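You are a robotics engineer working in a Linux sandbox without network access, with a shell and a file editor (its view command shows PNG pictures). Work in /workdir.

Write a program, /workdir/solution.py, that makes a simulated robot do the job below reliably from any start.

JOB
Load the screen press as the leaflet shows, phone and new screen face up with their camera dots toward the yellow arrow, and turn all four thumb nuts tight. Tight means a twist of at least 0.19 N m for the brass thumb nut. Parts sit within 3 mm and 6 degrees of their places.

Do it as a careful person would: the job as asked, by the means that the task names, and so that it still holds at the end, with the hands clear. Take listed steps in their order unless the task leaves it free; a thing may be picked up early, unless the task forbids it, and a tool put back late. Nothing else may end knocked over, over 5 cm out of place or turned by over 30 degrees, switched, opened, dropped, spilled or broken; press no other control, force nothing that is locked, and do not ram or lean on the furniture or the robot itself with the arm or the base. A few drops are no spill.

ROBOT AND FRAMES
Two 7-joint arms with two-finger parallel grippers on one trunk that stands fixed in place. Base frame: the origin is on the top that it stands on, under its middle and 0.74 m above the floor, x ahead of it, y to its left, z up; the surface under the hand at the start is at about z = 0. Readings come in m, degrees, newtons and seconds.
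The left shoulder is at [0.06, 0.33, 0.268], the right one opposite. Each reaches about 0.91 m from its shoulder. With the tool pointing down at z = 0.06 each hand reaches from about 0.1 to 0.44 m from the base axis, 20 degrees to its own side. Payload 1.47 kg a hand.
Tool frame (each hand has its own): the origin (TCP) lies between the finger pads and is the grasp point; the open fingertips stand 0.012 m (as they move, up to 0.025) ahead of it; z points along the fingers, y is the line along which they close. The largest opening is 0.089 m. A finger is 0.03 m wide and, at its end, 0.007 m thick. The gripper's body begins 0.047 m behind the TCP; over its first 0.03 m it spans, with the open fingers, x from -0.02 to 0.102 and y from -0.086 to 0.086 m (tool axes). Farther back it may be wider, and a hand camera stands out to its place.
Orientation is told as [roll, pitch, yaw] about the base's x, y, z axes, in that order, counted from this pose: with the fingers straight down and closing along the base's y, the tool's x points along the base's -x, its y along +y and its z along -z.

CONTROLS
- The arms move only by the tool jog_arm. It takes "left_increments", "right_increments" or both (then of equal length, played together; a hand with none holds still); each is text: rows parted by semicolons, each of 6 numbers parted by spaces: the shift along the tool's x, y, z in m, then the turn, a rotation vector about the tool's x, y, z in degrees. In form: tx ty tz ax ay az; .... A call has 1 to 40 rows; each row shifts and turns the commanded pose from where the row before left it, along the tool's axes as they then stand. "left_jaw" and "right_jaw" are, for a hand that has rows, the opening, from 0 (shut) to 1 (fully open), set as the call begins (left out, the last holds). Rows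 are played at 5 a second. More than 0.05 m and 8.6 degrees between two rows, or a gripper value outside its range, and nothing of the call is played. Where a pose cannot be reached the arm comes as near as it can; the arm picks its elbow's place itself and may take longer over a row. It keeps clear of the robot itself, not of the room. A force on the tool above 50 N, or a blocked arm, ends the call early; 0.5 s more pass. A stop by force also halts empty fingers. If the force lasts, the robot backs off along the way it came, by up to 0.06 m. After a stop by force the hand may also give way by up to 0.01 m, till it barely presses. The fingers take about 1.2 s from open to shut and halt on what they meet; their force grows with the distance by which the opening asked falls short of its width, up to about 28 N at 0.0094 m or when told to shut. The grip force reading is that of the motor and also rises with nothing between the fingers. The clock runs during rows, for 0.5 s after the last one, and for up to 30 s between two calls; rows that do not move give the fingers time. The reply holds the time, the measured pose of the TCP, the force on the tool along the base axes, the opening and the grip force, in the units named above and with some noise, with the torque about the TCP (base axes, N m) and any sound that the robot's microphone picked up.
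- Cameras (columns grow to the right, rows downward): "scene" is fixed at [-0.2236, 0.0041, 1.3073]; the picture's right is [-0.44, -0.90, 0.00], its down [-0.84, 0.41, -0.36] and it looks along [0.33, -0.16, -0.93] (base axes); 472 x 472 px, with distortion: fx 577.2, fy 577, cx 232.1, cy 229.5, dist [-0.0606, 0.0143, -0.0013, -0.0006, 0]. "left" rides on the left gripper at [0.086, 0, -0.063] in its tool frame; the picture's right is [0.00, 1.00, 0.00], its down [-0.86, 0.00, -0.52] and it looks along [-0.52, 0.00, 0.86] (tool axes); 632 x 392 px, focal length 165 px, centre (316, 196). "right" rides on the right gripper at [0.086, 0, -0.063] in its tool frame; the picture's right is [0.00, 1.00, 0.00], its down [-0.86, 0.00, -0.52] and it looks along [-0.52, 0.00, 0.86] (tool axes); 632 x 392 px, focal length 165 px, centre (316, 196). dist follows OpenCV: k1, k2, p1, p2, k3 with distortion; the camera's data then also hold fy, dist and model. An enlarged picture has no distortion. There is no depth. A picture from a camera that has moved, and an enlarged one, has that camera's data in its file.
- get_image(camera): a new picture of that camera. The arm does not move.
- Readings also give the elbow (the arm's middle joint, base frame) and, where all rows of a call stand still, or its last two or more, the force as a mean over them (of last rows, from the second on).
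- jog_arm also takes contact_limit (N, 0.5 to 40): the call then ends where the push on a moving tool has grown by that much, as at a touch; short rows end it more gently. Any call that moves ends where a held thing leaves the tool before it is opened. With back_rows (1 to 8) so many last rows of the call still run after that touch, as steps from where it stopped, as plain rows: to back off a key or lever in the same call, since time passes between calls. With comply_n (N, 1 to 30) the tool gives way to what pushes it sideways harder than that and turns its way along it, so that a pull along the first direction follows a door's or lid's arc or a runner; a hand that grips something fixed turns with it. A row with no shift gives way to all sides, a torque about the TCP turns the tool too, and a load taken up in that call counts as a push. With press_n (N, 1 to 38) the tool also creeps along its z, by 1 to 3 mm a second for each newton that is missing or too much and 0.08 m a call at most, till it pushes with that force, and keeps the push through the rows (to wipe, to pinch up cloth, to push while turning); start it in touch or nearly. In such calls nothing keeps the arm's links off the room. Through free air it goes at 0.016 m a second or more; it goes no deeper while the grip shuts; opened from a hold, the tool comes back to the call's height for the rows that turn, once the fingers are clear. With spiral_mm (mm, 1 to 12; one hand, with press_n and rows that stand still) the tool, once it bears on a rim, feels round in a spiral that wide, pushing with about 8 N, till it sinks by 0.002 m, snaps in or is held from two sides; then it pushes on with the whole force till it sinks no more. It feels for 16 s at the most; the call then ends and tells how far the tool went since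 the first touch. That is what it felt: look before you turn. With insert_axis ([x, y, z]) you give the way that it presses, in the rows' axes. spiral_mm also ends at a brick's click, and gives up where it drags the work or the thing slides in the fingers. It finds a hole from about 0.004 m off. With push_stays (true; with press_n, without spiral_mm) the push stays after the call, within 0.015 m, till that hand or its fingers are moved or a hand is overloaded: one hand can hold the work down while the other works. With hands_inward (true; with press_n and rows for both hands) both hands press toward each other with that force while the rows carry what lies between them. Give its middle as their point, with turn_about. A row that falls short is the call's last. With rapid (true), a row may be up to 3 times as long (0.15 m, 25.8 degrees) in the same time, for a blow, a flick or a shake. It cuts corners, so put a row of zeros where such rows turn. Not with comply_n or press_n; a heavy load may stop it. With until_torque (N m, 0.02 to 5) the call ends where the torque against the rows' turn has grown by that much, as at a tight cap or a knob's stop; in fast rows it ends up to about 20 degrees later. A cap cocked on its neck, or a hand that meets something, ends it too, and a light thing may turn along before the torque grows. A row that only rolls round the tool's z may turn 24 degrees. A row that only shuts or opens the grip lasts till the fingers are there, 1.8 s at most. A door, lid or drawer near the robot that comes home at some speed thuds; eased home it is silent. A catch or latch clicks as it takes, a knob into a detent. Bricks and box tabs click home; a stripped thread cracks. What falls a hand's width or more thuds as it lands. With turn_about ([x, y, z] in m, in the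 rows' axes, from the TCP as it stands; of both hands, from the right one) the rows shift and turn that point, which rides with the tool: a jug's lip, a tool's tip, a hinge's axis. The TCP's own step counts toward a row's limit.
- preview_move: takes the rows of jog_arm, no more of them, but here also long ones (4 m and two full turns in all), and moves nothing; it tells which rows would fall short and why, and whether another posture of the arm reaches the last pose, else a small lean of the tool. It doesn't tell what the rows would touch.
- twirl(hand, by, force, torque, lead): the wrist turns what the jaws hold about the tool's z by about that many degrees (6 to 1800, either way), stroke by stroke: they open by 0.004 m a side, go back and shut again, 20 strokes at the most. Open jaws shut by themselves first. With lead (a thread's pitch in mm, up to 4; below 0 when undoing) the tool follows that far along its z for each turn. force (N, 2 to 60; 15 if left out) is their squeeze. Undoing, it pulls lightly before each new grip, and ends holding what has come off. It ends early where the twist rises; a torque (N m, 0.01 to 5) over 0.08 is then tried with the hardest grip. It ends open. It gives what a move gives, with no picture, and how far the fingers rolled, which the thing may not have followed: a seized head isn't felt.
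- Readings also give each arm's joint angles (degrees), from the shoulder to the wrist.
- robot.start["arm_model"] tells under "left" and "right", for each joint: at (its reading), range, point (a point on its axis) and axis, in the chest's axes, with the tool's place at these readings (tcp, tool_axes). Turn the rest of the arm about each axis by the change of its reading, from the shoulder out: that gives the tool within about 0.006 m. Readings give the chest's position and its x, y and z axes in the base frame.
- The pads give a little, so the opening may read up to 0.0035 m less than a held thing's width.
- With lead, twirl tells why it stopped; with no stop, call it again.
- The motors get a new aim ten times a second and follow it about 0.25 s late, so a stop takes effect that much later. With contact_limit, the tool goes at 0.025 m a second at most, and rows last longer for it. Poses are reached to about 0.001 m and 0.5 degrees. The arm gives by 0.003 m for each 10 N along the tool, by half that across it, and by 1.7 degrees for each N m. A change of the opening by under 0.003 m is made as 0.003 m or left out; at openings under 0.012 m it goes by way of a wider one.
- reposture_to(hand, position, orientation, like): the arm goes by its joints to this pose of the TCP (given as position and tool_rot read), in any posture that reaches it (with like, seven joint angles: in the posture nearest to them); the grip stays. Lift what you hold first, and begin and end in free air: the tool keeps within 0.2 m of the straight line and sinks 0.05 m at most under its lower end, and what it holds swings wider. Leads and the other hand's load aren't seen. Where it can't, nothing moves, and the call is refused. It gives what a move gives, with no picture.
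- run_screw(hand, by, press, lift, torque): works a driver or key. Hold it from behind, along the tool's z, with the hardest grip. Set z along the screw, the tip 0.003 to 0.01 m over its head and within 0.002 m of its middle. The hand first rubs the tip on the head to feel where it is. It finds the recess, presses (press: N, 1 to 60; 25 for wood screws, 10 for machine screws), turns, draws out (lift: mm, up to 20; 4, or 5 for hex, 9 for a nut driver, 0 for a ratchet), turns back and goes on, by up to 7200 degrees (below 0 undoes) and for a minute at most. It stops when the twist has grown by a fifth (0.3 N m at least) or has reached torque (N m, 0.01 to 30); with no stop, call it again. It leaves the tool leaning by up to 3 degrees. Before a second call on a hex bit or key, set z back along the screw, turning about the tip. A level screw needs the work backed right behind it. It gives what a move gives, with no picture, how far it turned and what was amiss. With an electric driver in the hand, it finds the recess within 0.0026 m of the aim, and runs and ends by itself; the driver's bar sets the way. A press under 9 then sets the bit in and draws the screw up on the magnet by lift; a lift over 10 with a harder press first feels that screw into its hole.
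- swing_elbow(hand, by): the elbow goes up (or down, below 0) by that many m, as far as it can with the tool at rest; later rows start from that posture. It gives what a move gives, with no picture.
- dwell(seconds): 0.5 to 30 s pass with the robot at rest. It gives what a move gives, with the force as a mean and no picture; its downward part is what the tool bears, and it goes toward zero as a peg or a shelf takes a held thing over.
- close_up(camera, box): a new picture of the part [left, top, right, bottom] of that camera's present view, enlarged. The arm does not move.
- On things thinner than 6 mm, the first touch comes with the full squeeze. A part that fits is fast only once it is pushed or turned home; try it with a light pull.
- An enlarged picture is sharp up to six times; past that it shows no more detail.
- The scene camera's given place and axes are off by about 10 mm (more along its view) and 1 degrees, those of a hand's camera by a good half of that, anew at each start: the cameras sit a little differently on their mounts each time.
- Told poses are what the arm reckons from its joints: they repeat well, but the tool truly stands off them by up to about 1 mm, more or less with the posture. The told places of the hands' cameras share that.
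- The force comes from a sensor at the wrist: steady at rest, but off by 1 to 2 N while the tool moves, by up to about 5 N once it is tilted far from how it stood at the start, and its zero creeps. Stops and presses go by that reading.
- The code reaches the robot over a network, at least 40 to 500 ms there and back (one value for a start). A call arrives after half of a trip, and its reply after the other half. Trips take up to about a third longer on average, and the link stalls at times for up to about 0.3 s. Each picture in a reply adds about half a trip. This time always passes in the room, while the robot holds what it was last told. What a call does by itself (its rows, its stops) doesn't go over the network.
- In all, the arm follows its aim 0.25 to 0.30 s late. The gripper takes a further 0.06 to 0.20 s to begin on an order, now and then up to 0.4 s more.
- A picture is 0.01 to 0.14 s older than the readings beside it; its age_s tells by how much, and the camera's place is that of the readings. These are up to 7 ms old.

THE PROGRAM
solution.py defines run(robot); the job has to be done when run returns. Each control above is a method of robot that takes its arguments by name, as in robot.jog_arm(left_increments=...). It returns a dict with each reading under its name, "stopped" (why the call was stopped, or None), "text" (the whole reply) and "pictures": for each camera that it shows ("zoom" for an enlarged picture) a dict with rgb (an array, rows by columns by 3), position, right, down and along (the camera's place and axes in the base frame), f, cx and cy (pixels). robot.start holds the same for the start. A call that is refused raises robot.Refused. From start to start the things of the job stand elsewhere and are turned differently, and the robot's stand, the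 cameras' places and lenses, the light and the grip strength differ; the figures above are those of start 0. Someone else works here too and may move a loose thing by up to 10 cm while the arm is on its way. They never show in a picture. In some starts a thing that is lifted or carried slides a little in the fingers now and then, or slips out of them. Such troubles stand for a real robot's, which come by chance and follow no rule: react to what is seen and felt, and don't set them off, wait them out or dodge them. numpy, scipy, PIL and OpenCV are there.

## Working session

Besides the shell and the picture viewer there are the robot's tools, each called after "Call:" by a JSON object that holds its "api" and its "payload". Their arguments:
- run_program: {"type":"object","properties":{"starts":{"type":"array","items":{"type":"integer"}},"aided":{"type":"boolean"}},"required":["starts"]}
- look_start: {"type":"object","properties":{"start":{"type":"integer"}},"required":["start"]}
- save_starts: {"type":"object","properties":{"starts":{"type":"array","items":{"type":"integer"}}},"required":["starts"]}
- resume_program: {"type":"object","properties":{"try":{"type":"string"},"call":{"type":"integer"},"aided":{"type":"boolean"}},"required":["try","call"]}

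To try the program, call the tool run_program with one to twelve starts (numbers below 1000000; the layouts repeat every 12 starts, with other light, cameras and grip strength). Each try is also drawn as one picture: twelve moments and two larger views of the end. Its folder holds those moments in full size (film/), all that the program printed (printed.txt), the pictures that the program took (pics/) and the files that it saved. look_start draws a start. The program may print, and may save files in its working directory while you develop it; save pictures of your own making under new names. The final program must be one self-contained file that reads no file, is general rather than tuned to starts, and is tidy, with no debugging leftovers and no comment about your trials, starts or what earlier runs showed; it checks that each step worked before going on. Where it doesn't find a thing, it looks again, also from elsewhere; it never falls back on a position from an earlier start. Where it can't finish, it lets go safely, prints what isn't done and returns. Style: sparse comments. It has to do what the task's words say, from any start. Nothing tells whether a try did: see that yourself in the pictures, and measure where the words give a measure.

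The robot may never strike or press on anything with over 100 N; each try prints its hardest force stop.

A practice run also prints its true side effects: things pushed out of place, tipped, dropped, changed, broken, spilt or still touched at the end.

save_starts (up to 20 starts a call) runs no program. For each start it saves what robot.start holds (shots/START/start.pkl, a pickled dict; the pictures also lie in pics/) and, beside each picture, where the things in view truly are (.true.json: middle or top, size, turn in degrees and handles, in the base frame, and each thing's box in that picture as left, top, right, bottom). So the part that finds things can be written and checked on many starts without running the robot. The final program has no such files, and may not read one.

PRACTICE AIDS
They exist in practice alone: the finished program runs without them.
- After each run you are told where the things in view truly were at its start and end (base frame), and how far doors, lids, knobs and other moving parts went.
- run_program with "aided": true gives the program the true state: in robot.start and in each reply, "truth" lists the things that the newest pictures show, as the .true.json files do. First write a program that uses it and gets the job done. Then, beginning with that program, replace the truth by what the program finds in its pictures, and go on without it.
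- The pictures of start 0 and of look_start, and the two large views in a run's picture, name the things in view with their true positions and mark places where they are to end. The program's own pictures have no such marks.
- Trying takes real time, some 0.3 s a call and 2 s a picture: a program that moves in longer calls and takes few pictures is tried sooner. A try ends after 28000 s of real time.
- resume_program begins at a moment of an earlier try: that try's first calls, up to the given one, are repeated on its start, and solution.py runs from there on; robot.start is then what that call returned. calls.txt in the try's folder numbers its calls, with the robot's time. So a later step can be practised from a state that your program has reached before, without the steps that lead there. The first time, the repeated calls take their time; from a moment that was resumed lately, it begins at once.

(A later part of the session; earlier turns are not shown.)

```bash
cd /workdir && cat src/b_camera.py src/c_parts.py
```

```text
# ---------------------------------------------------------------- cameras

def picture_axes(picture):
    return Rotation.from_matrix(np.array([picture['right'], picture['down'], picture['along']], float).T).as_matrix()


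class Eye:
    """A hand's camera, with the correction (shift and turn) of its told place and of its colours."""

    def __init__(self, arm):
        picture = arm.robot.start['pictures'][arm.name]
        self.arm = arm
        self.size = np.array(picture['rgb'].shape[1::-1])
        self.f, self.centre = picture['f'], np.array([picture['cx'], picture['cy']])
        self.place = (picture['position'] - arm.p) @ arm.R
        self.axes = arm.R.T @ picture_axes(picture)
        self.offset = np.zeros(6)
        self.gains = np.ones(3, np.float32)

    def look(self, at=None, zoom=1.6):
        """An enlarged picture round a point, or of what lies under the camera."""
        arm, half = self.arm, self.size / zoom / 2
        middle = self.centre * [1, 0]
        if at is not None:
            d = ((at - arm.p) @ arm.R - self.place) @ self.axes - self.offset[:3]
            middle = self.centre + self.f * d[:2] / max(d[2], .01)
        middle = np.clip(middle, half, self.size - half)
        reply = arm.robot.close_up(camera=arm.name, box=np.r_[middle - half, middle + half].round(2).tolist())
        self.truth = reply.get('truth')  #DEV
        return View(reply['pictures']['zoom'], self)


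def balance(eye, views):
    """Set the camera's colours so that the bench is grey."""
    rgb = np.concatenate([view.rgb[::4, ::4].reshape(-1, 3) for view in views]) + 1.
    rgb = rgb[(rgb.min(1) > 35) & (rgb.max(1) < 230)]
    eye.gains = np.median(rgb.mean(1, keepdims=True) / rgb, 0).astype(np.float32)
    for view in views:
        view.__dict__.pop('tones', None)


class View:
    """A picture and the camera that took it."""

    def __init__(self, picture, eye):
        self.eye = eye
        self.rgb = picture['rgb']
        self.f, self.centre = picture['f'], np.array([picture['cx'], picture['cy']]) - .5
        self.told = np.array(picture['position'], float), picture_axes(picture)
        R = self.told[1] @ eye.axes.T
        self.tool, self.opening = Pose(self.told[0] - R @ eye.place, R), eye.arm.opening
        self.correct()
        keep(self)  #DEV

    def correct(self):
        (p, R), offset = self.told, self.eye.offset
        self.p, self.R = p + R @ offset[:3], R @ Rotation.from_rotvec(offset[3:]).as_matrix()
        return self

    def tones(self):
        """Lightness, red against green and yellow against blue, as logarithms, which shadows change little."""
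        logs = np.log(cv2.GaussianBlur(self.rgb * self.eye.gains, (0, 0), .7) + 8)
        return logs @ np.array([[1 / 3, 1, .5], [1 / 3, -1, .5], [1 / 3, 0, -1]], np.float32)

    def pixel(self, P):
        d = (P - self.p) @ self.R
        return self.centre + self.f * d[..., :2] / np.maximum(d[..., 2:], 1e-3)

    def point(self, uv, z):
        """Where the ray through a pixel meets the height z."""
        ray = np.concatenate([uv - self.centre, np.full_like(uv[..., :1], self.f)], -1) @ self.R.T
        return self.p + ray * (z - self.p[2]) / np.minimum(ray[..., 2:], -1e-3)

    def grain(self, P):
        """The size of a pixel at a point."""
        return (P - self.p) @ self.R[:, 2] / self.f

    def sees(self, P):
        """Whether points are in the picture and not behind the gripper."""
        uv = self.pixel(P)
        seen = ((uv > 2) & (uv < np.array(self.rgb.shape[1::-1]) - 3)).all(-1)
        (p, R), opening = self.tool, self.opening
        camera, d = (self.p - p) @ R, (P - self.p) @ R
        for x in (.016, 0, -.016):
            share = (x - camera[0]) / np.minimum(d[..., 0], -1e-6)
            y, z = np.abs(camera[1] + share * d[..., 1]) - opening / 2, camera[2] + share * d[..., 2] - tip_depth(opening)
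            seen &= ~((share < 1) & (z < .001) & ((y > .0005) & (y < .009 - .5 * z) | (z < -.055)))
        return seen

    def sample(self, uv):
        grid = uv.reshape(len(uv), -1, 2).astype(np.float32)
        return cv2.remap(self.tones, grid, None, cv2.INTER_LINEAR, borderMode=cv2.BORDER_REPLICATE).reshape(*uv.shape[:-1], 3)


# ---------------------------------------------------------------- shapes and their outlines

def circle(radius, z=0., count=24):
    return np.array([radius * level(360 * k / count) + z * UP for k in range(count)])


def solid(*profile):
    return np.concatenate([circle(radius, z) for radius, z in profile])


def slab(length, width, corner, *heights):
    rim = [corner * level(a) + np.sign(level(quarter + 45)) * [length / 2 - corner, width / 2 - corner, 0]
           for quarter in range(0, 360, 90) for a in range(quarter, quarter + 91, 30)]
    return np.concatenate([rim + z * UP for z in heights])


class Kind:
    """A sort of part. Its hull is round its middle, with z up; `hue` is its angle in the plane of the tones."""

    def __init__(self, name, count, hull, hue=None, rest=0., label=None):
        self.name, self.count, self.hull, self.hue, self.rest, self.label = name, count, hull, hue, rest, label
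        self.length, self.width, self.height = np.ptp(hull, axis=0)
        self.round, self.rests = self.length < 1.1 * self.width, (rest,) if rest else (0, TRAY)
        self.tint = None if hue is None else np.r_[0, level(hue)[:2]]
        ends = hull[hull[:, 1] > self.width / 2 - 1e-6]
        line = np.linspace(ends.min(0), ends.max(0), 25)
        self.flanks = np.array([line * UP if self.round else line * [1, s, 0] + self.height / 2 * UP for s in (1, -1)])


def sheet(name, height, hue=None, label=None):
    return Kind(name, 1, slab(.124, .058, .008, -height / 2, height / 2), hue, RISER, label)


RED, ORANGE, YELLOW = 35, 60, 84
LIGHT = np.array([1., 0, 0])
TRAY, RISER, BED = .005, .013, .016
CAMERA_DOT = circle(.0046) + [.0517, 0, 0]
PEG = Kind('red peg', 4, solid((.003, -.0155), (.004, -.0145), (.004, .0105), (.0022, .0155)), RED)
SLEEVE = Kind('white sleeve', 4, solid((.007, -.0125), (.007, .0125)))
NUT = Kind('thumb nut', 4, solid((.006, -.0065), (.0132, -.0025), (.0132, .0065)), 77)
TOKEN = Kind('job token', 1, solid((.013, -.0025), (.013, .0025)), ORANGE, RISER)
BAR = Kind('cross bar', 2, slab(.118, .018, .003, -.004, .004), -178, RISER)
MAT = sheet('bed mat', .003, -127)
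PHONE = sheet('phone', .008, label=(-.049, 0, ORANGE))
SCREEN = sheet('new screen', .002, label=(.054, -.019, RED))
PAD = sheet('cushion pad', .004, YELLOW)
PLATE = sheet('pressure plate', .008)
RING = Kind('ring', 4, circle(.0062), RED)
RIB = Kind('rib', 2, slab(.04, .008, .001, TRAY - RISER, 0))
BOARD = Kind('tray', 1, slab(.124, .054, .004, -TRAY, 0))
SHEETS, GREY_SHEETS = (MAT, PHONE, SCREEN, PAD, PLATE), (PHONE, SCREEN, PLATE)
KINDS = *SHEETS, BAR, PEG, SLEEVE, NUT, TOKEN


class Part:
    """A part at a pose."""

    def __init__(self, kind, p, R=np.eye(3)):
        self.kind, self.p, self.R = kind, np.array(p, float), R
        self.match, self.tries = 0., 0

    def at(self, P):
        return self.p + np.asarray(P) @ self.R.T

    def within(self, frame):
        """This part, given in the frame of another part or of a tool, in the base frame."""
        return Part(self.kind, frame.p + frame.R @ self.p, frame.R @ self.R)

    def seen_from(self, frame):
        return Part(self.kind, (self.p - frame.p) @ frame.R, frame.R.T @ self.R)

    @property
    def upright(self):
        return self.R[2, 2] > .7

    @property
    def tilted(self):
        return self.R[2, 2] < .9992

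    @property
    def toppled(self):
        return self.kind.round and not self.upright

    @property
    def astray(self):
        """Whether it lies otherwise than parts are laid out."""
        return self.tilted or min(abs(self.foot - rest) for rest in self.kind.rests) > .0022

    @property
    def foot(self):
        return self.at(self.kind.hull)[:, 2].min()

    @property
    def top(self):
        return self.at(self.kind.hull)[:, 2].max()

    def edges(self):
        """Convex sets of points whose outline shows, each with the tones that fall across it (None for any)."""
        kind, top = self.kind, math.copysign(self.kind.height / 2, self.R[2, 2])
        if kind is SLEEVE and abs(self.R[2, 2]) > .5:
            return [(kind.hull, None), (circle(.007, top), None), (circle(.0035, top), None)]
        if kind is NUT and abs(self.R[2, 2]) > .7:
            return [(kind.hull, kind.tint), (circle(.003, top), -LIGHT)]
        rim = kind.hull[kind.hull[:, 2] > 0] if kind in (PHONE, PLATE, BAR) else kind.hull
        return [(rim, kind.tint)] + [(CAMERA_DOT + kind.height / 2 * UP, LIGHT)] * bool(kind.label)

    def distance(self, P):
        kind = self.kind
        d = (P - self.p) @ self.R - (kind.hull[:, 2].max() - kind.height / 2) * UP
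        if kind.round:
            return post_distance(np.abs(d), np.zeros(2), kind.width / 2, kind.height / 2)
        return box_distance(d, 0, np.array([kind.length, kind.width, kind.height]) / 2)

    def covers(self, other):
        """Whether the two would take the same place on the bench."""
        return any((a.distance(b.at(np.r_[b.kind.hull * .7, np.zeros((1, 3))]) * [1, 1, 0] + a.p * UP) < 1e-6).any()
                   for a, b in ((self, other), (other, self)))


def is_near(part, target):
    """Whether a part sits well within the bounds of its place."""
    turned = min(angle_of(part.R @ turn(UP, a) @ target.R.T) for a in (0, 180 * (not part.kind.label)))
    return np.linalg.norm(part.p - target.p) < .0025 and (part.upright if part.kind.round else turned < 3.5)


def outline(view, P, count):
    """Points spread along the outline of a convex body, and its outward directions in the picture."""
    order = cv2.convexHull(view.pixel(P).astype(np.float32), returnPoints=False)[:, 0]
    P = P[np.r_[order, order[0]]]
    sides = np.diff(view.pixel(P), axis=0) + 1e-9
    run = np.r_[0, np.cumsum(np.linalg.norm(sides, axis=1))]
    at = (np.arange(count) + .5) / count * run[-1]
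    points = np.stack([np.interp(at, run, column) for column in P.T], 1)
    outward = unit(sides[np.searchsorted(run, at) - 1][:, ::-1] * [1, -1])
    seen = view.sees(points)
    return points[seen], outward[seen]


def seek_edges(view, points, swell, outward, tint, reach):
    """How far along each direction the clearest edge lies, in pixels, and the height of its step."""
    grain = np.median(view.grain(points))
    blur, reach = max(1., .0002 / grain), max(2., reach / grain)
    t = np.arange(-int(2 * reach + 6 * blur), int(2 * reach + 6 * blur) + 1) / 2
    tones = view.sample(view.pixel(points)[:, None] + (t[:, None] + swell) * outward[:, None])
    steps = -gaussian_filter1d(tones, 2 * blur, axis=1, order=1) * 7 * blur
    steps = np.linalg.norm(steps, axis=2) if tint is None else steps @ tint
    peaks = np.zeros_like(steps)
    peaks[:, 1:-1] = (steps[:, 1:-1] > steps[:, :-2]) & (steps[:, 1:-1] >= steps[:, 2:])
    merit = peaks * np.clip(steps, 0, .8) * np.clip(1.3 - (t / reach) ** 2, 0, None)
    k, row = merit[:, 1:-1].argmax(1) + 1, np.arange(len(points))
    a, b, c = steps[row, k - 1], steps[row, k], steps[row, k + 1]
    return t[k] + np.clip((a - c) / np.minimum(a - 2 * b + c, -1e-9), -1, 1) / 4, b * (merit[row, k] > 0)


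STANDING = (.01, .01, .003, 0, 0, .2)


def fit(part, views, reach=.004, freedom=STANDING, axes=np.eye(3)):
    """The part moved onto its edges. `freedom` tells how far it may shift along and turn about `axes`."""
    loops = list(itertools.product(views, part.edges()))
    scales = np.r_[freedom, np.full(len(loops), .25)]
    x, fitted = np.zeros(len(scales)), Part(part.kind, part.p, part.R)
    for share in (1, .7, .4, .25, .25):
        rows = []
        for k, (view, (points, tint)) in enumerate(loops):
            points, outward = outline(view, fitted.at(points), 48)
            if len(points) < 6:
                continue
            swell = x[6 + k] * scales[6 + k]
            miss, step = seek_edges(view, points, swell, outward, tint, reach * share)
            ways = [np.broadcast_to(a, points.shape) for a in axes.T] + [np.cross(a, points - fitted.p) for a in axes.T]
            slopes = ((view.pixel(points + 1e-5 * np.array(ways)) - view.pixel(points)) * outward).sum(2).T * 1e5
            slack = np.maximum(.8, .0003 / view.grain(points))
            rows.append(np.c_[miss / slack, step, np.c_[slopes, np.eye(len(loops))[[k] * len(points)]] / slack[:, None]])
        if not rows:
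            return fitted
        rows = np.concatenate(rows)
        miss, step, J, change = rows[:, 0], rows[:, 1], rows[:, 2:] * scales, np.zeros(len(x))
        for width in (8, 4, 2, 1.5, 1.5):
            weight = np.clip(step / .3, 0, 1) / (1 + ((miss - J @ change) / width) ** 2) ** 2
            change = np.linalg.solve(J.T * weight @ J + np.eye(len(x)), J.T * weight @ miss - x)
        x += change
        fitted.p = part.p + axes @ (x * scales)[:3]
        fitted.R = Rotation.from_rotvec(axes @ (x * scales)[3:6]).as_matrix() @ part.R
    support = np.clip(step / .2 - .25, 0, 1) * np.exp(-((miss - J @ change) / 1.5) ** 2)
    fitted.match = support.sum() / max(len(support), .75 * 48 * len(loops))
    return fitted


def has_hue(tones, hue, least=.55, spread=.16):
    along, across = np.moveaxis(tones[..., 1:] @ turn(UP, hue)[:2, :2], -1, 0)
    return (along > least) & (np.abs(across) < spread * along + .02)


def blobs(view, hue, z, least=.55):
    """Middle, length, width and heading of the patches of a hue, taken to lie at the height z."""
    mask = has_hue(view.tones, hue, least).astype(np.uint8)
    for contour in cv2.findContours(mask, cv2.RETR_EXTERNAL, cv2.CHAIN_APPROX_NONE)[0]:
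        if len(contour) > 7:
            P = view.point(contour[:, 0].astype(float), z)
            middle, sides, angle = cv2.minAreaRect(P[:, :2].astype(np.float32) * 1000)
            yield np.r_[np.array(middle) / 1000, z], max(sides) / 1000, min(sides) / 1000, angle + 90 * (sides[1] > sides[0])


# ---------------------------------------------------------------- the press

HOLES = np.array([[-.0665, -.018, 0], [-.026, -.0335, 0], [.026, .0335, 0], [.0665, .018, 0]])
STUDS = np.array([[-.045, -.049, 0], [.045, -.049, 0], [-.045, .049, 0], [.045, .049, 0]])
STUD_TOP = .0625
PIN = np.array([-.08, .042, 0])
ARROW = np.array([.079, -.01, 0])
PRESS = Kind('press', 1, slab(.19, .13, .008, -BED, 0))
STUD = Kind('stud', 4, solid((.003, BED - STUD_TOP), (.003, STUD_TOP - BED)))


def find_press(view):
    """The press, told by its four red rings and its yellow arrow, with the rings found; or None."""
    rings = np.array([p for p, length, _, _ in blobs(view, RED, BED, .22) if .008 < length < .022])
    best = None
    for a, b in itertools.permutations(rings, 2):
        scale = np.linalg.norm(a - b) / np.linalg.norm(HOLES[0] - HOLES[3])
        if abs(scale - 1) < .25:
            press = Part(PRESS, (a + b) / 2, turn(UP, heading(a - b) - heading(HOLES[0])))
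            misses = np.linalg.norm(press.at(scale * HOLES)[:, None] - rings, axis=2)
            arrow = has_hue(view.sample(view.pixel(press.at(scale * ARROW + circle(.003, count=8)))), YELLOW - 3, .3)
            press.match = np.exp(-(misses.min(1) / .005) ** 2).mean()
            if arrow.mean() > .5 and press.match > (.7 if best is None else best[0].match):
                best = press, rings[misses.argmin(1)]
    return best


def find_ring(view, p):
    return fit(Part(RING, p), [view], .0012, (.003, .003, 0, 0, 0, 0))


def calibrate(eye, views):
    """Correct the camera from views of the press; returns the press as this arm's joints tell its place."""
    found = [(view, *press) for view, press in zip(views, map(find_press, views)) if press]
    if len(found) < 3:
        raise Trouble('the %s camera does not make out the press' % eye.arm.name)
    sightings = [(view, hole, view.pixel(ring)) for view, _, rings in found for hole, ring in zip(HOLES, rings)]
    guess = found[0][1]

    def placed(x):
        eye.offset = x[:6]
        for view in views:
            view.correct()
        return Part(PRESS, guess.p + [x[6], x[7], 0], Rotation.from_rotvec(x[8:]).as_matrix() @ guess.R)

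    def misses(x):
        press = placed(x)
        return np.concatenate([(view.pixel(press.at(hole)) - uv) / .4 for view, hole, uv in sightings]
                              + [x[:3] / .015, x[3:6] / .02, x[8:10] / .003])

    x = least_squares(misses, np.r_[eye.offset, np.zeros(5)], x_scale=.001, loss='soft_l1').x
    rings = [(view, hole, find_ring(view, placed(x).at(hole))) for view in views for hole in HOLES]
    sightings = [(view, hole, view.pixel(ring.p)) for view, hole, ring in rings if ring.match > .6]
    if len(sightings) < 12:
        raise Trouble('the views of the press disagree')
    x = least_squares(misses, x, x_scale=.001, loss='soft_l1').x
    press = placed(x)
    log('calibrated', eye.arm.name, len(sightings), (x[:3] * 1e3).round(1), np.degrees(x[3:6]).round(2), press.p, round(heading(press.R[:, 0]), 2), np.degrees(x[8:10]).round(2), 'rms', (misses(x)[:-8].std() * .4).round(2))  #DEV
    calibrate.res = [(hole, view.point(uv, press.at(hole)[2]) - press.at(hole)) for view, hole, uv in sightings]  #DEV
    return Part(PRESS, press.p, turn(UP, heading(press.R[:, 0])))


class Marks:
    """The lettering and the arrow on the press, by which it can be found when its holes are covered."""
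    BOXES = np.array([[[-.092, -.058], [-.077, .02]], [[.069, -.028], [.094, .008]]])
    CELL = .0004

    def __init__(self, press, views):
        self.patches = []
        for box in self.BOXES:
            seen = np.array([self.flat(view, press, box, 0, 1) for view in views])
            seen -= seen.mean((1, 2), keepdims=True)
            self.patches.append(np.median(seen / (seen.std((1, 2), keepdims=True) + .01), 0))

    def flat(self, view, press, box, reach, step):
        x, y = (low + self.CELL * step * np.arange(-reach, (high - low) / self.CELL / step + reach - .001) for low, high in box.T)
        P = press.at(np.dstack([*np.meshgrid(x, y, indexing='ij'), np.zeros((len(x), len(y)))]))
        return cv2.GaussianBlur(view.sample(view.pixel(P))[..., 0], (0, 0), 1.2 / step ** .5)

    def scores(self, view, press, mark, reach, step=1):
        """How well a mark fits, for shifts of the press by up to `reach` cells each way."""
        light = self.flat(view, press, self.BOXES[mark], reach, step)
        light += np.random.default_rng(0).normal(0, .02, light.shape)
        return cv2.matchTemplate(light, self.patches[mark][::step, ::step].copy(), cv2.TM_CCOEFF_NORMED)

    def middle(self, press, mark):
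        return press.at(np.r_[self.BOXES[mark].mean(0), 0])

    def confirm(self, view, press, mark):
        scores = self.scores(view, press, mark, 12)
        log('   mark', mark, (np.array(np.unravel_index(scores.argmax(), scores.shape)) - 12) * .4, scores.max().round(2))  #DEV
        return scores[8:-8, 8:-8].max() > max(.58, scores.max() - .01)

    def locate(self, views, press):
        """The press, sought round a guess; its match is that of the less clear mark."""
        for reach, step, angles in (110, 3, np.arange(-90, 90, 2)), (8, 1, np.arange(-2.4, 2.5, .2)):
            found = []
            for angle in angles:
                turned = Part(PRESS, press.p, press.R @ turn(UP, angle))
                both = np.array([np.max([self.scores(view, turned, mark, reach, step) for view in views], 0) for mark in (0, 1)])
                k = np.unravel_index(both.sum(0).argmax(), both.shape[1:])
                turned.p, turned.match = turned.at(np.r_[np.array(k) - reach, 0] * step * self.CELL), both[:, k[0], k[1]].min()
                found.append((both[:, k[0], k[1]].sum(), turned))
            press = max(found, key=lambda pair: pair[0])[1]
        return press
```

```bash
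cd /workdir && cat src/d_find.py src/dev.py
```

```text
# ---------------------------------------------------------------- finding things

class Plan:
    """A picture laid flat at the height z, in which the outlines of flat shapes are sought."""

    def __init__(self, view, z, cell, reach=.33):
        x, y = (np.arange(c - reach, c + reach, cell) for c in view.p[:2])
        self.P = np.dstack([*np.meshgrid(x, y, indexing='ij'), np.full((len(x), len(y)), z)])
        self.cell, self.seen = cell, view.sees(self.P)
        tones = cv2.GaussianBlur(view.sample(view.pixel(self.P)), (0, 0), .6)
        self.slopes = [g * self.seen[..., None] * 3 for g in np.gradient(tones, axis=(0, 1))]

    def edge(self, outward, signed):
        """How clear an edge across this direction is; a signed one has to be lighter inside."""
        (x, y), (a, b) = self.slopes, outward[:2].astype(np.float32)
        if signed:
            return np.clip((-(x[..., 0] * a + y[..., 0] * b) - .5 * np.abs(x[..., 0] * b - y[..., 0] * a)) / .4, -1, 1)
        along, across = (np.sqrt(np.einsum('ijk,ijk->ij', g, g)) for g in (x * a + y * b, x * b - y * a))
        return np.clip((along - across) / .2, 0, 1)

    def score(self, sides, signed):
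        """For each place, the mean clearness along sides given as (points, outward direction)."""
        total = np.zeros(self.seen.shape, np.float32)
        for points, outward in sides:
            edge = self.edge(outward, signed)
            for i, j in np.rint(points[:, :2] / self.cell).astype(int):
                total += np.roll(edge, (-i, -j), (0, 1))
        return total / sum(len(points) for points, _ in sides)

    def peaks(self, score, least, apart):
        tops = (score >= cv2.dilate(score, np.ones((int(apart / self.cell) * 2 + 1,) * 2))) & (score > least) & self.seen
        return sorted(zip(*np.nonzero(tops)), key=lambda k: -score[k])

    def rectangles(self, length, width, signed, step, least):
        """Middle and heading of each likely rectangle."""
        scores = []
        for angle in range(0, 180, step):
            along, across = level(angle), level(angle + 90)
            spread = np.linspace(-.38, .38, 9)[:, None]
            sides = [(s * width / 2 * across + spread * length * along, s * across) for s in (-1, 1)]
            sides += [(s * length / 2 * along + spread[::2] * width * across, s * along) for s in (-1, 1)]
            scores.append(self.score(sides if signed else [(np.r_[a[0], b[0]], a[1]) for a, b in (sides[:2], sides[2:])], signed))
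        return [(self.P[k], step * np.argmax([score[k] for score in scores]))
                for k in self.peaks(np.max(scores, 0), least, width / 8)[:24]]

    def washers(self, outer, inner):
        ways = circle(1, count=12)
        sides = [(np.array([outer * way, -inner * way]), way) for way in ways]
        return [self.P[k] for k in self.peaks(self.score(sides, True), .4, outer)[:12]]


def standing(kind, p, angle=0):
    return Part(kind, np.r_[p[:2], kind.rest + kind.height / 2], turn(UP, angle))


def face(view, part):
    """Tones from all over a part."""
    kind = part.kind
    P = part.at(np.concatenate([kind.hull[::3] * share for share in (.3, .55, .8)]))
    return view.sample(view.pixel(P[view.sees(P)])) if view.sees(P).any() else np.zeros((1, 3))


def shows_label(view, part):
    x, y, hue = part.kind.label
    P = part.at(np.r_[circle(.002), circle(.004)] + [x, y, part.kind.height / 2])
    return has_hue(view.sample(view.pixel(P)), hue, .25).mean() > .35


def looks_right(view, part):
    """Whether the colours inside a part's outline are those of its kind."""
    kind, tones = part.kind, face(view, part)
    if kind.hue is not None:
        return has_hue(tones, kind.hue, .55 if kind is NUT else .45).mean() > .5
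    if (np.linalg.norm(tones[:, 1:], axis=1) < .27).mean() < .7:
        return False
    if kind is PLATE:
        return not any(shows_label(view, Part(other, part.p, part.R @ turn(UP, a))) for other in (PHONE, SCREEN) for a in (0, 180))
    if kind is SLEEVE:
        return np.percentile(tones[:, 0], 70) > np.median(view.tones[::8, ::8, 0]) + .1
    return shows_label(view, part)


def is_shown(target, views):
    """Whether the views show a part at a pose."""
    seen = fit(target, views, .004, (.003, .003, .0005 if len(views) == 1 else .0025, 0, 0, .05))
    log('  check', target.kind.name, ((seen.p - target.p) * 1e3).round(1), round(angle_of(seen.R @ target.R.T), 1), round(seen.match, 2), looks_right(views[-1], seen))  #DEV
    return (seen.match > (.5 if target.kind is SLEEVE else .3) and is_near(seen, target)
            and any(looks_right(view, seen) for view in views))


def peg_shows(peg, views):
    """Whether the tip of a peg stands out of its hole."""
    tip = peg.at(np.outer(np.linspace(.009, .0135, 4), UP))
    log('  peg', [(round(heading(view.p - peg.p)), int(has_hue(view.sample(view.pixel(tip)), RED, .3, .35).sum())) for view in views])  #DEV
    return any(has_hue(view.sample(view.pixel(tip)), RED, .3, .35).sum() > 2 for view in views
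               if np.linalg.norm((view.p - peg.p)[:2]) > .45 * (view.p - peg.p)[2])


def guesses(view, kinds):
    """Rough poses of parts that stand as they are laid out."""
    for kind in kinds:
        if kind.hue is not None:
            for p, length, width, angle in blobs(view, kind.hue, kind.rest + kind.height / 2):
                if .5 * kind.length < length < 1.4 * kind.length + 1.5 * kind.height and width > .35 * kind.width:
                    yield standing(kind, p, angle)
    if SLEEVE in kinds:
        yield from (standing(SLEEVE, p) for p in Plan(view, SLEEVE.height, .0012).washers(.007, .0035))
    yield from sheet_guesses(view, [kind for kind in kinds if kind in GREY_SHEETS], .018, .5)


def sheet_guesses(view, kinds, z, least):
    for p, angle in Plan(view, z, .002).rectangles(.124, .058, False, 3, least) if kinds else ():
        yield from (standing(kind, p, angle + a) for kind in kinds for a in (0, 180) if kind.label or not a)


def resting(part, view, foot):
    """A part moved along the line of sight till its foot is at some height."""
    return Part(part.kind, view.point(view.pixel(part.p), part.p[2] + foot - part.foot), part.R)


def best_of(parts):
    return max(parts, key=lambda part: part.match)


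def refine(part, views, reach):
    """The part fitted to several views at once, on whichever support suits them best."""
    return best_of(fit(resting(part, views[0], foot), views, reach, (.004, .004, .0005, 0, 0, .1)) for foot in part.kind.rests)


def in_sight(view, part, room, known):
    ray = view.point(view.pixel(part.p) + np.zeros((16, 1)), np.linspace(part.p[2], CLUTTER, 16)[:, None])
    return (view.sees(part.at(part.kind.hull[::5])).mean() > .7 and room.shows(view.p, part.p)
            and trunk_distance(part.p * [1, 1, 0]) > .004
            and all(other.distance(ray).min() > 0 for other in known))


def recognise(views, room, kinds, known):
    """The parts of these kinds that the views show as they are laid out, beside the known ones."""
    rough = []
    for view in views:
        for guess in guesses(view, kinds):
            if in_sight(view, guess, room, known) and (guess.kind.hue is not None or looks_right(view, guess)):
                part = fit(guess, [view], .004, (.006, .006, .002, 0, 0, .2))
                if part.match > .5 and looks_right(view, part):
                    rough.append((part, view))
    fine = []
    for part, view in sorted(rough, key=lambda pair: -pair[0].match):
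        if not any(other.kind is part.kind and np.linalg.norm(other.p - part.p) < .003 for other in fine):
            others = [v for v in views if v is not view and in_sight(v, part, room, known)]
            others.sort(key=lambda v: np.linalg.norm(v.p - part.p))
            fine.append(best_of([refine(part, [view, other], .004) for other in others[:2]] or [refine(part, [view], .003)]))
    chosen = []
    for part in sorted(fine, key=lambda p: p.kind.round + .3 * (p.kind is PLATE) - p.match):
        spare = part.kind.round or sum(other.kind is part.kind for other in chosen) < part.kind.count
        if spare and part.match > .5 and not any(part.covers(other) for other in chosen + known):
            chosen.append(part)
    return chosen


def fallen_sheets(views, kind, near, reach):
    """Poses of a sheet that has no colour to be told by, at any height and somewhat tilted."""
    rough = []
    for view, z in itertools.product(views, (.006, .02, .04)):
        for guess in sheet_guesses(view, [kind], z, .4):
            guess.p[2] = z - kind.height / 2
            if np.abs(guess.p - near)[:2].max() < reach and looks_right(view, guess):
                rough.append((fit(guess, [view], .008, (.008, .008, .008, .15, .15, .1)), view))
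    spots = []
    for part, view in sorted(rough, key=lambda pair: -pair[0].match):
        if part.match > .45 and looks_right(view, part) and sum(np.linalg.norm((part.p - p)[:2]) < .015 for p in spots) < 2:
            spots.append(part.p)
            part = best_of(fit(resting(part, view, foot), views, .008, (.008, .008, .008, .15, .15, .1))
                           for foot in (part.foot, *np.arange(0, .05, .008)))
            part = fit(part, views, .003, (.004, .004, .004, .15, .15, .1))
            flat = fit(Part(kind, part.p, turn(UP, heading(part.R[:, 0]))), views, .003, (.004, .004, .004, 0, 0, .1))
            if looks_right(view, part) and part.foot > -.004:
                yield part if part.tilted and part.match > flat.match + .02 else flat


class Silhouettes:
    """A search for parts of one kind in any pose, by how well their outlines enclose their colour in several views."""
    WAYS = circle(1, count=12)[:, :2].astype(np.float32)

    def __init__(self, views, kind):
        self.views, self.kind, self.random = views, kind, np.random.default_rng()
        self.hull = kind.hull[::2] if kind.round else kind.hull[np.arange(32) % 4 % 3 == 0][8 * (kind is BAR):]
        self.masks = [self.mask(view) for view in views]
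        self.leaning = np.array([1, 1, 0] if kind is not BAR else [0, 1, 0])

    def mask(self, view):
        """For each pixel 1 where it has the part's colour, -1 where it has not, and 0 where that cannot be told."""
        light = view.tones[..., 0]
        if self.kind is SLEEVE:
            size = int(.03 / view.grain(view.point(view.centre, 0))) * 2 + 1
            ground = cv2.medianBlur((light * 40).astype(np.uint8), min(size, 201)) / 40
            mask = np.clip((light - ground - .2) / .1, -1, 1 - 2 * (np.linalg.norm(view.tones[..., 1:], axis=2) > .25))
        else:
            spread = .16 if self.kind in (NUT, TOKEN, PAD) else .3
            mask = np.where(has_hue(view.tones, self.kind.hue, .45, spread), 1, -1 * (view.rgb.min(2) < 240))
        return (mask * view.sees(view.point(np.dstack(np.indices(light.shape)[::-1]) + 0., .01))).astype(np.float32)

    def scores(self, P, R, margin):
        total, corners = np.zeros(len(P)), P[:, None] + self.hull @ R.transpose(0, 2, 1)
        for view, mask in zip(self.views, self.masks):
            uv = view.pixel(corners).astype(np.float32)
            uv = np.take_along_axis(uv, (uv @ self.WAYS.T).argmax(1)[..., None], 1)
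            sides = np.roll(uv, -1, 1) - uv
            lengths = np.linalg.norm(sides, axis=2) + 1e-6
            outward = (sides[..., ::-1] * [1, -1] * (margin / view.grain(P)[:, None] / lengths)[..., None]).astype(np.float32)
            inside, outside = (sum(cv2.remap(mask, uv + t * sides + s * outward, None, cv2.INTER_LINEAR)
                                   for t in (.12, .37, .63, .88)) / 4 for s in (-1, 1))
            total += ((.65 * inside - .35 * outside) * lengths).sum(1) / lengths.sum(1)
        return total / len(self.views) + 50 * np.minimum(corners[..., 2].min(1) + .002, 0)

    def seeds(self, near, reach):
        """Random places round a point that have the part's colour in two views."""
        P = self.random.uniform([-reach, -reach, .002], [reach, reach, .062], (800, 1000, 3)) + near * [1, 1, 0]
        votes = sum(cv2.remap(cv2.blur(mask, (5, 5)), view.pixel(P).astype(np.float32), None, cv2.INTER_NEAREST) > 0
                    for view, mask in zip(self.views, self.masks))
        P = self.random.permutation(np.repeat(P[votes >= (2 if len(self.views) > 2 else 1)], 8, 0))
        return P[:9000 if self.kind.round else 30000]

    def climb(self, P, R, tilting):
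        """The best pose near some seeds, by ever finer random steps."""
        size, random = self.kind.width ** .5 * .03, self.random
        for step in .7 ** np.arange(8):
            chosen, steps = np.arange(300) % len(P), random.uniform(0, step, (300, 1)) * (np.arange(300)[:, None] >= len(P))
            spins = random.normal(0, .3, (300, 3)) * steps
            P = P[chosen] + random.normal(0, size, (300, 3)) * [1, 1, 2] * steps
            R = (Rotation.from_rotvec(spins * UP).as_matrix() @ R[chosen]
                 @ Rotation.from_rotvec(spins * self.leaning * tilting).as_matrix())
            best = np.argsort(-self.scores(P, R, .0008 + size * step / 2))[:10]
            P, R = P[best], R[best]
        flipped = R[0, 2, 2] < 0 and self.kind not in (PEG, NUT)
        return Part(self.kind, P[0], R[0] @ turn([1, 0, 0], 180 * flipped))

    def settle(self, part, tilting):
        """A pose fitted to the edges. Plain attitudes and the usual supports are given the benefit of the doubt."""
        axes = turn(UP, heading(part.R[:, 0]))
        part = fit(part, self.views, .003, (.003, .003, .005, *self.leaning[:2] * .15 * tilting, .1), axes)
        foot = min((0, TRAY, RISER, BED), key=lambda z: abs(z - part.foot))
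        supported = abs(foot - part.foot) < .002 and not tilting
        if supported:
            part = fit(Part(part.kind, part.p + (foot - part.foot) * UP, part.R), self.views, .002, (.002, .002, 0, 0, 0, .05))
        doubt = .04 * tilting + .03 * (not supported) + .12 * (part.kind is PEG and part.R[2, 2] < -.7)
        part.match = .6 * part.match + .4 * self.scores(part.p[None], part.R[None], .001)[0] - doubt
        return part

    def parts(self, near, reach):
        """The best pose at each likely spot."""
        kind, P, random = self.kind, self.seeds(near, reach), self.random
        if not len(P):
            return
        plain = (0, 90, 180) if kind in (PEG, NUT) else (0, 90) if kind.round else (0,)
        tilts = [np.zeros((len(P), 2)) + [tilt, 0] for tilt in plain]
        tilts.append(random.uniform(0, [180, 0], (len(P), 2)) if kind.round
                     else random.normal(0, [12, 35] if kind is not BAR else [20, 0], (len(P), 2)))
        R = [Rotation.from_euler('ZYX', np.c_[random.uniform(0, 360, len(P)), some], degrees=True).as_matrix() for some in tilts]
        scores = np.array([self.scores(P, some, .0008 + kind.width ** .5 * .015) for some in R]) + .3
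        for _ in range(10):
            if scores.max() < .45:
                return
            close = np.linalg.norm(P - P[scores.max(0).argmax()], axis=1) < max(.013, kind.length / 4)
            part = best_of(self.settle(self.climb(P[k], R[n][k], n == len(plain)), n == len(plain))
                           for n, k in enumerate(np.argsort(-scores * close)[:, :10]))
            scores[:, close | (part.distance(P) < .003)] = 0
            yield part


def find_fallen(views, kind, near, reach):
    """Poses of parts of one kind round a point, however they lie; the clearest first."""
    found = fallen_sheets(views, kind, near, reach) if kind in GREY_SHEETS else Silhouettes(views, kind).parts(near, reach)
    return sorted(found, key=lambda part: -part.match)


def find_leaflet(views):
    """The middle of the leaflet's foot, and the heading that faces it; or None."""
    half, found = Room.LEAFLET_WIDTH / 2, []
    rise = Room.LEAFLET_HEIGHT / 2 / math.sin(math.radians(Room.LEAFLET_SLOPE))
    card = Kind('leaflet', 1, slab(2 * rise, 2 * half, .001, 0))
    card.tint = LIGHT
    for view in views:
        plan = Plan(view, 0, .003, .55)
        for angle in range(-16, 17, 2):
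            ahead, side = level(angle), level(angle + 90)
            score = plan.score([(np.linspace(-half, half, 60)[:, None] * side, -ahead)], True)
            R = turn(UP, angle) @ turn([0, 1, 0], -Room.LEAFLET_SLOPE)
            found += [(score[k], Part(card, plan.P[k] + rise * R[:, 0], R)) for k in plan.peaks(score, .55, .03)[:1]]
    found = [fit(part, views, .015, (.02, .02, 0, 0, 0, .05)) for _, part in sorted(found, key=lambda f: -f[0])[:4]]
    best = max(found, key=lambda part: part.match, default=None)
    log('leaflet', best and (best.at([-rise, 0, 0]), heading(best.R[:, 0]), best.match))  #DEV
    find_leaflet.best = best  #DEV
    if best and best.match > .25:
        return best.at([-rise, 0, 0]), heading(best.R[:, 0]), half


import pickle, time, types, sys, base64, zlib
REFUSAL = 200
np.set_printoptions(precision=4, suppress=True, linewidth=200)
LOG = []
def log(*a):
    LOG.append(' '.join(map(str, a)))
    if str(a[0]) in ('LOST', 'SLID'): print(*a)
KEPT, SNAPS, TAG, CALLS, STATE = [], {}, [''], [0], None
def keep(view):
    if TAG[0] is not None: KEPT.append(dict(n=len(KEPT), call=CALLS[0], tag=TAG[0], arm=view.eye.arm.name, rgb=cv2.imencode('.png', view.rgb)[1].tobytes(), f=view.f, centre=view.centre, told=view.told, tool=(*view.tool, view.opening), offset=view.eye.offset.copy(), truth=getattr(view.eye, 'truth', None), q=view.eye.arm.q))
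def dump():
    open('log.txt', 'w').write('\n'.join(LOG) + '\n'); print(collections.Counter(l[8:50] for l in LOG if l.startswith('TROUBLE')))
    pickle.dump(KEPT, open('views.pkl', 'wb')); pickle.dump(SNAPS, open('snaps.pkl', 'wb'))
class Counted:
    def __init__(s, robot):
        s.robot, s.Refused, s.start = robot, robot.Refused, robot.start
        if STATE: s.start = dict(pickle.loads(zlib.decompress(base64.b85decode(STATE)))['start'], **{k: v for k, v in robot.start.items() if k != 'pictures'})
    def __getattr__(s, name):
        def call(**k):
            CALLS[0] += 1
            r = getattr(s.robot, name)(**k)
            if r.get('stopped') and 'as was asked' not in r['stopped'] and 'spiral_mm' not in k and name != 'twirl': log('STOP', CALLS[0], name, r['stopped'][:200])
            for l in r['text'].split('\n'):
                if 'sound' in l or 'heard' in l or 'microphone' in l: log('SOUND', CALLS[0], l[:120])
            return r
        return call
BYNAME = {k.name: k for k in KINDS + (PRESS,)}
def pack(p): return p and (p.kind.name, p.p, p.R, p.match, p.tries)
def unpack(t):
    if t: p = Part(BYNAME[t[0]], t[1], t[2]); p.match = t[3]; p.tries = t[4] if len(t) > 4 else 0; return p
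def snapshot(job):
    start = {'pictures': {}}
    for a in job.arms:
        pic = job.robot.start['pictures'][a.name]
        start.update({k: v for k, v in a.reply.items() if k.startswith(a.name)})
        start['pictures'][a.name] = dict(pic, rgb=np.zeros_like(pic['rgb'][:1, :1]))
    SNAPS[CALLS[0]] = dict(start=start, n=len(job.fitted), fitted=[job.places.index(p) for p in job.fitted], rests=[pack(p) for p in job.rests], doubt=job.in_doubt, loose=[pack(p) for p in job.loose], leaflet=job.room.leaflet, last={k.name: p for k, p in job.last_seen.items()}, clues=[(c.kind.name, *c[1:]) for c in job.clues], places=[pack(p) for p in job.places], call=CALLS[0],
        arms=[dict(press=pack(a.press), jaw=a.jaw, marks=a.marks.patches, eye={k: v for k, v in vars(a.eye).items() if k not in ('arm', 'truth')}) for a in job.arms])
def restore(job):
    if not STATE: return False
    s = pickle.loads(zlib.decompress(base64.b85decode(STATE)))
    job.places = [unpack(p) for p in s['places']]
    job.fitted, job.rests, job.in_doubt = [job.places[k] for k in s['fitted']], [unpack(p) for p in s['rests']], s['doubt']
    job.loose, job.room.leaflet, CALLS[0] = [unpack(p) for p in s['loose']], s['leaflet'], s['call']
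    job.last_seen, job.clues = {BYNAME[k]: p for k, p in s['last'].items()}, [Clue(BYNAME[c[0]], *c[1:]) for c in s['clues']]
    for a, d in zip(job.arms, s['arms']): a.press, a.jaw = unpack(d['press']), d['jaw']; vars(a.eye).update(d['eye']); a.marks = Marks.__new__(Marks); a.marks.patches = d['marks']
    for k in s['views']:
        p, R = k['told']
        v = View(dict(rgb=cv2.imdecode(np.frombuffer(k['rgb'], np.uint8), 1), f=k['f'], cx=k['centre'][0] + .5, cy=k['centre'][1] + .5, position=p, right=R[:, 0], down=R[:, 1], along=R[:, 2]), getattr(job, k['arm']).eye)
        KEPT[-1]['tag'] = 'survey'; job.overview.append(v)
    return True
```

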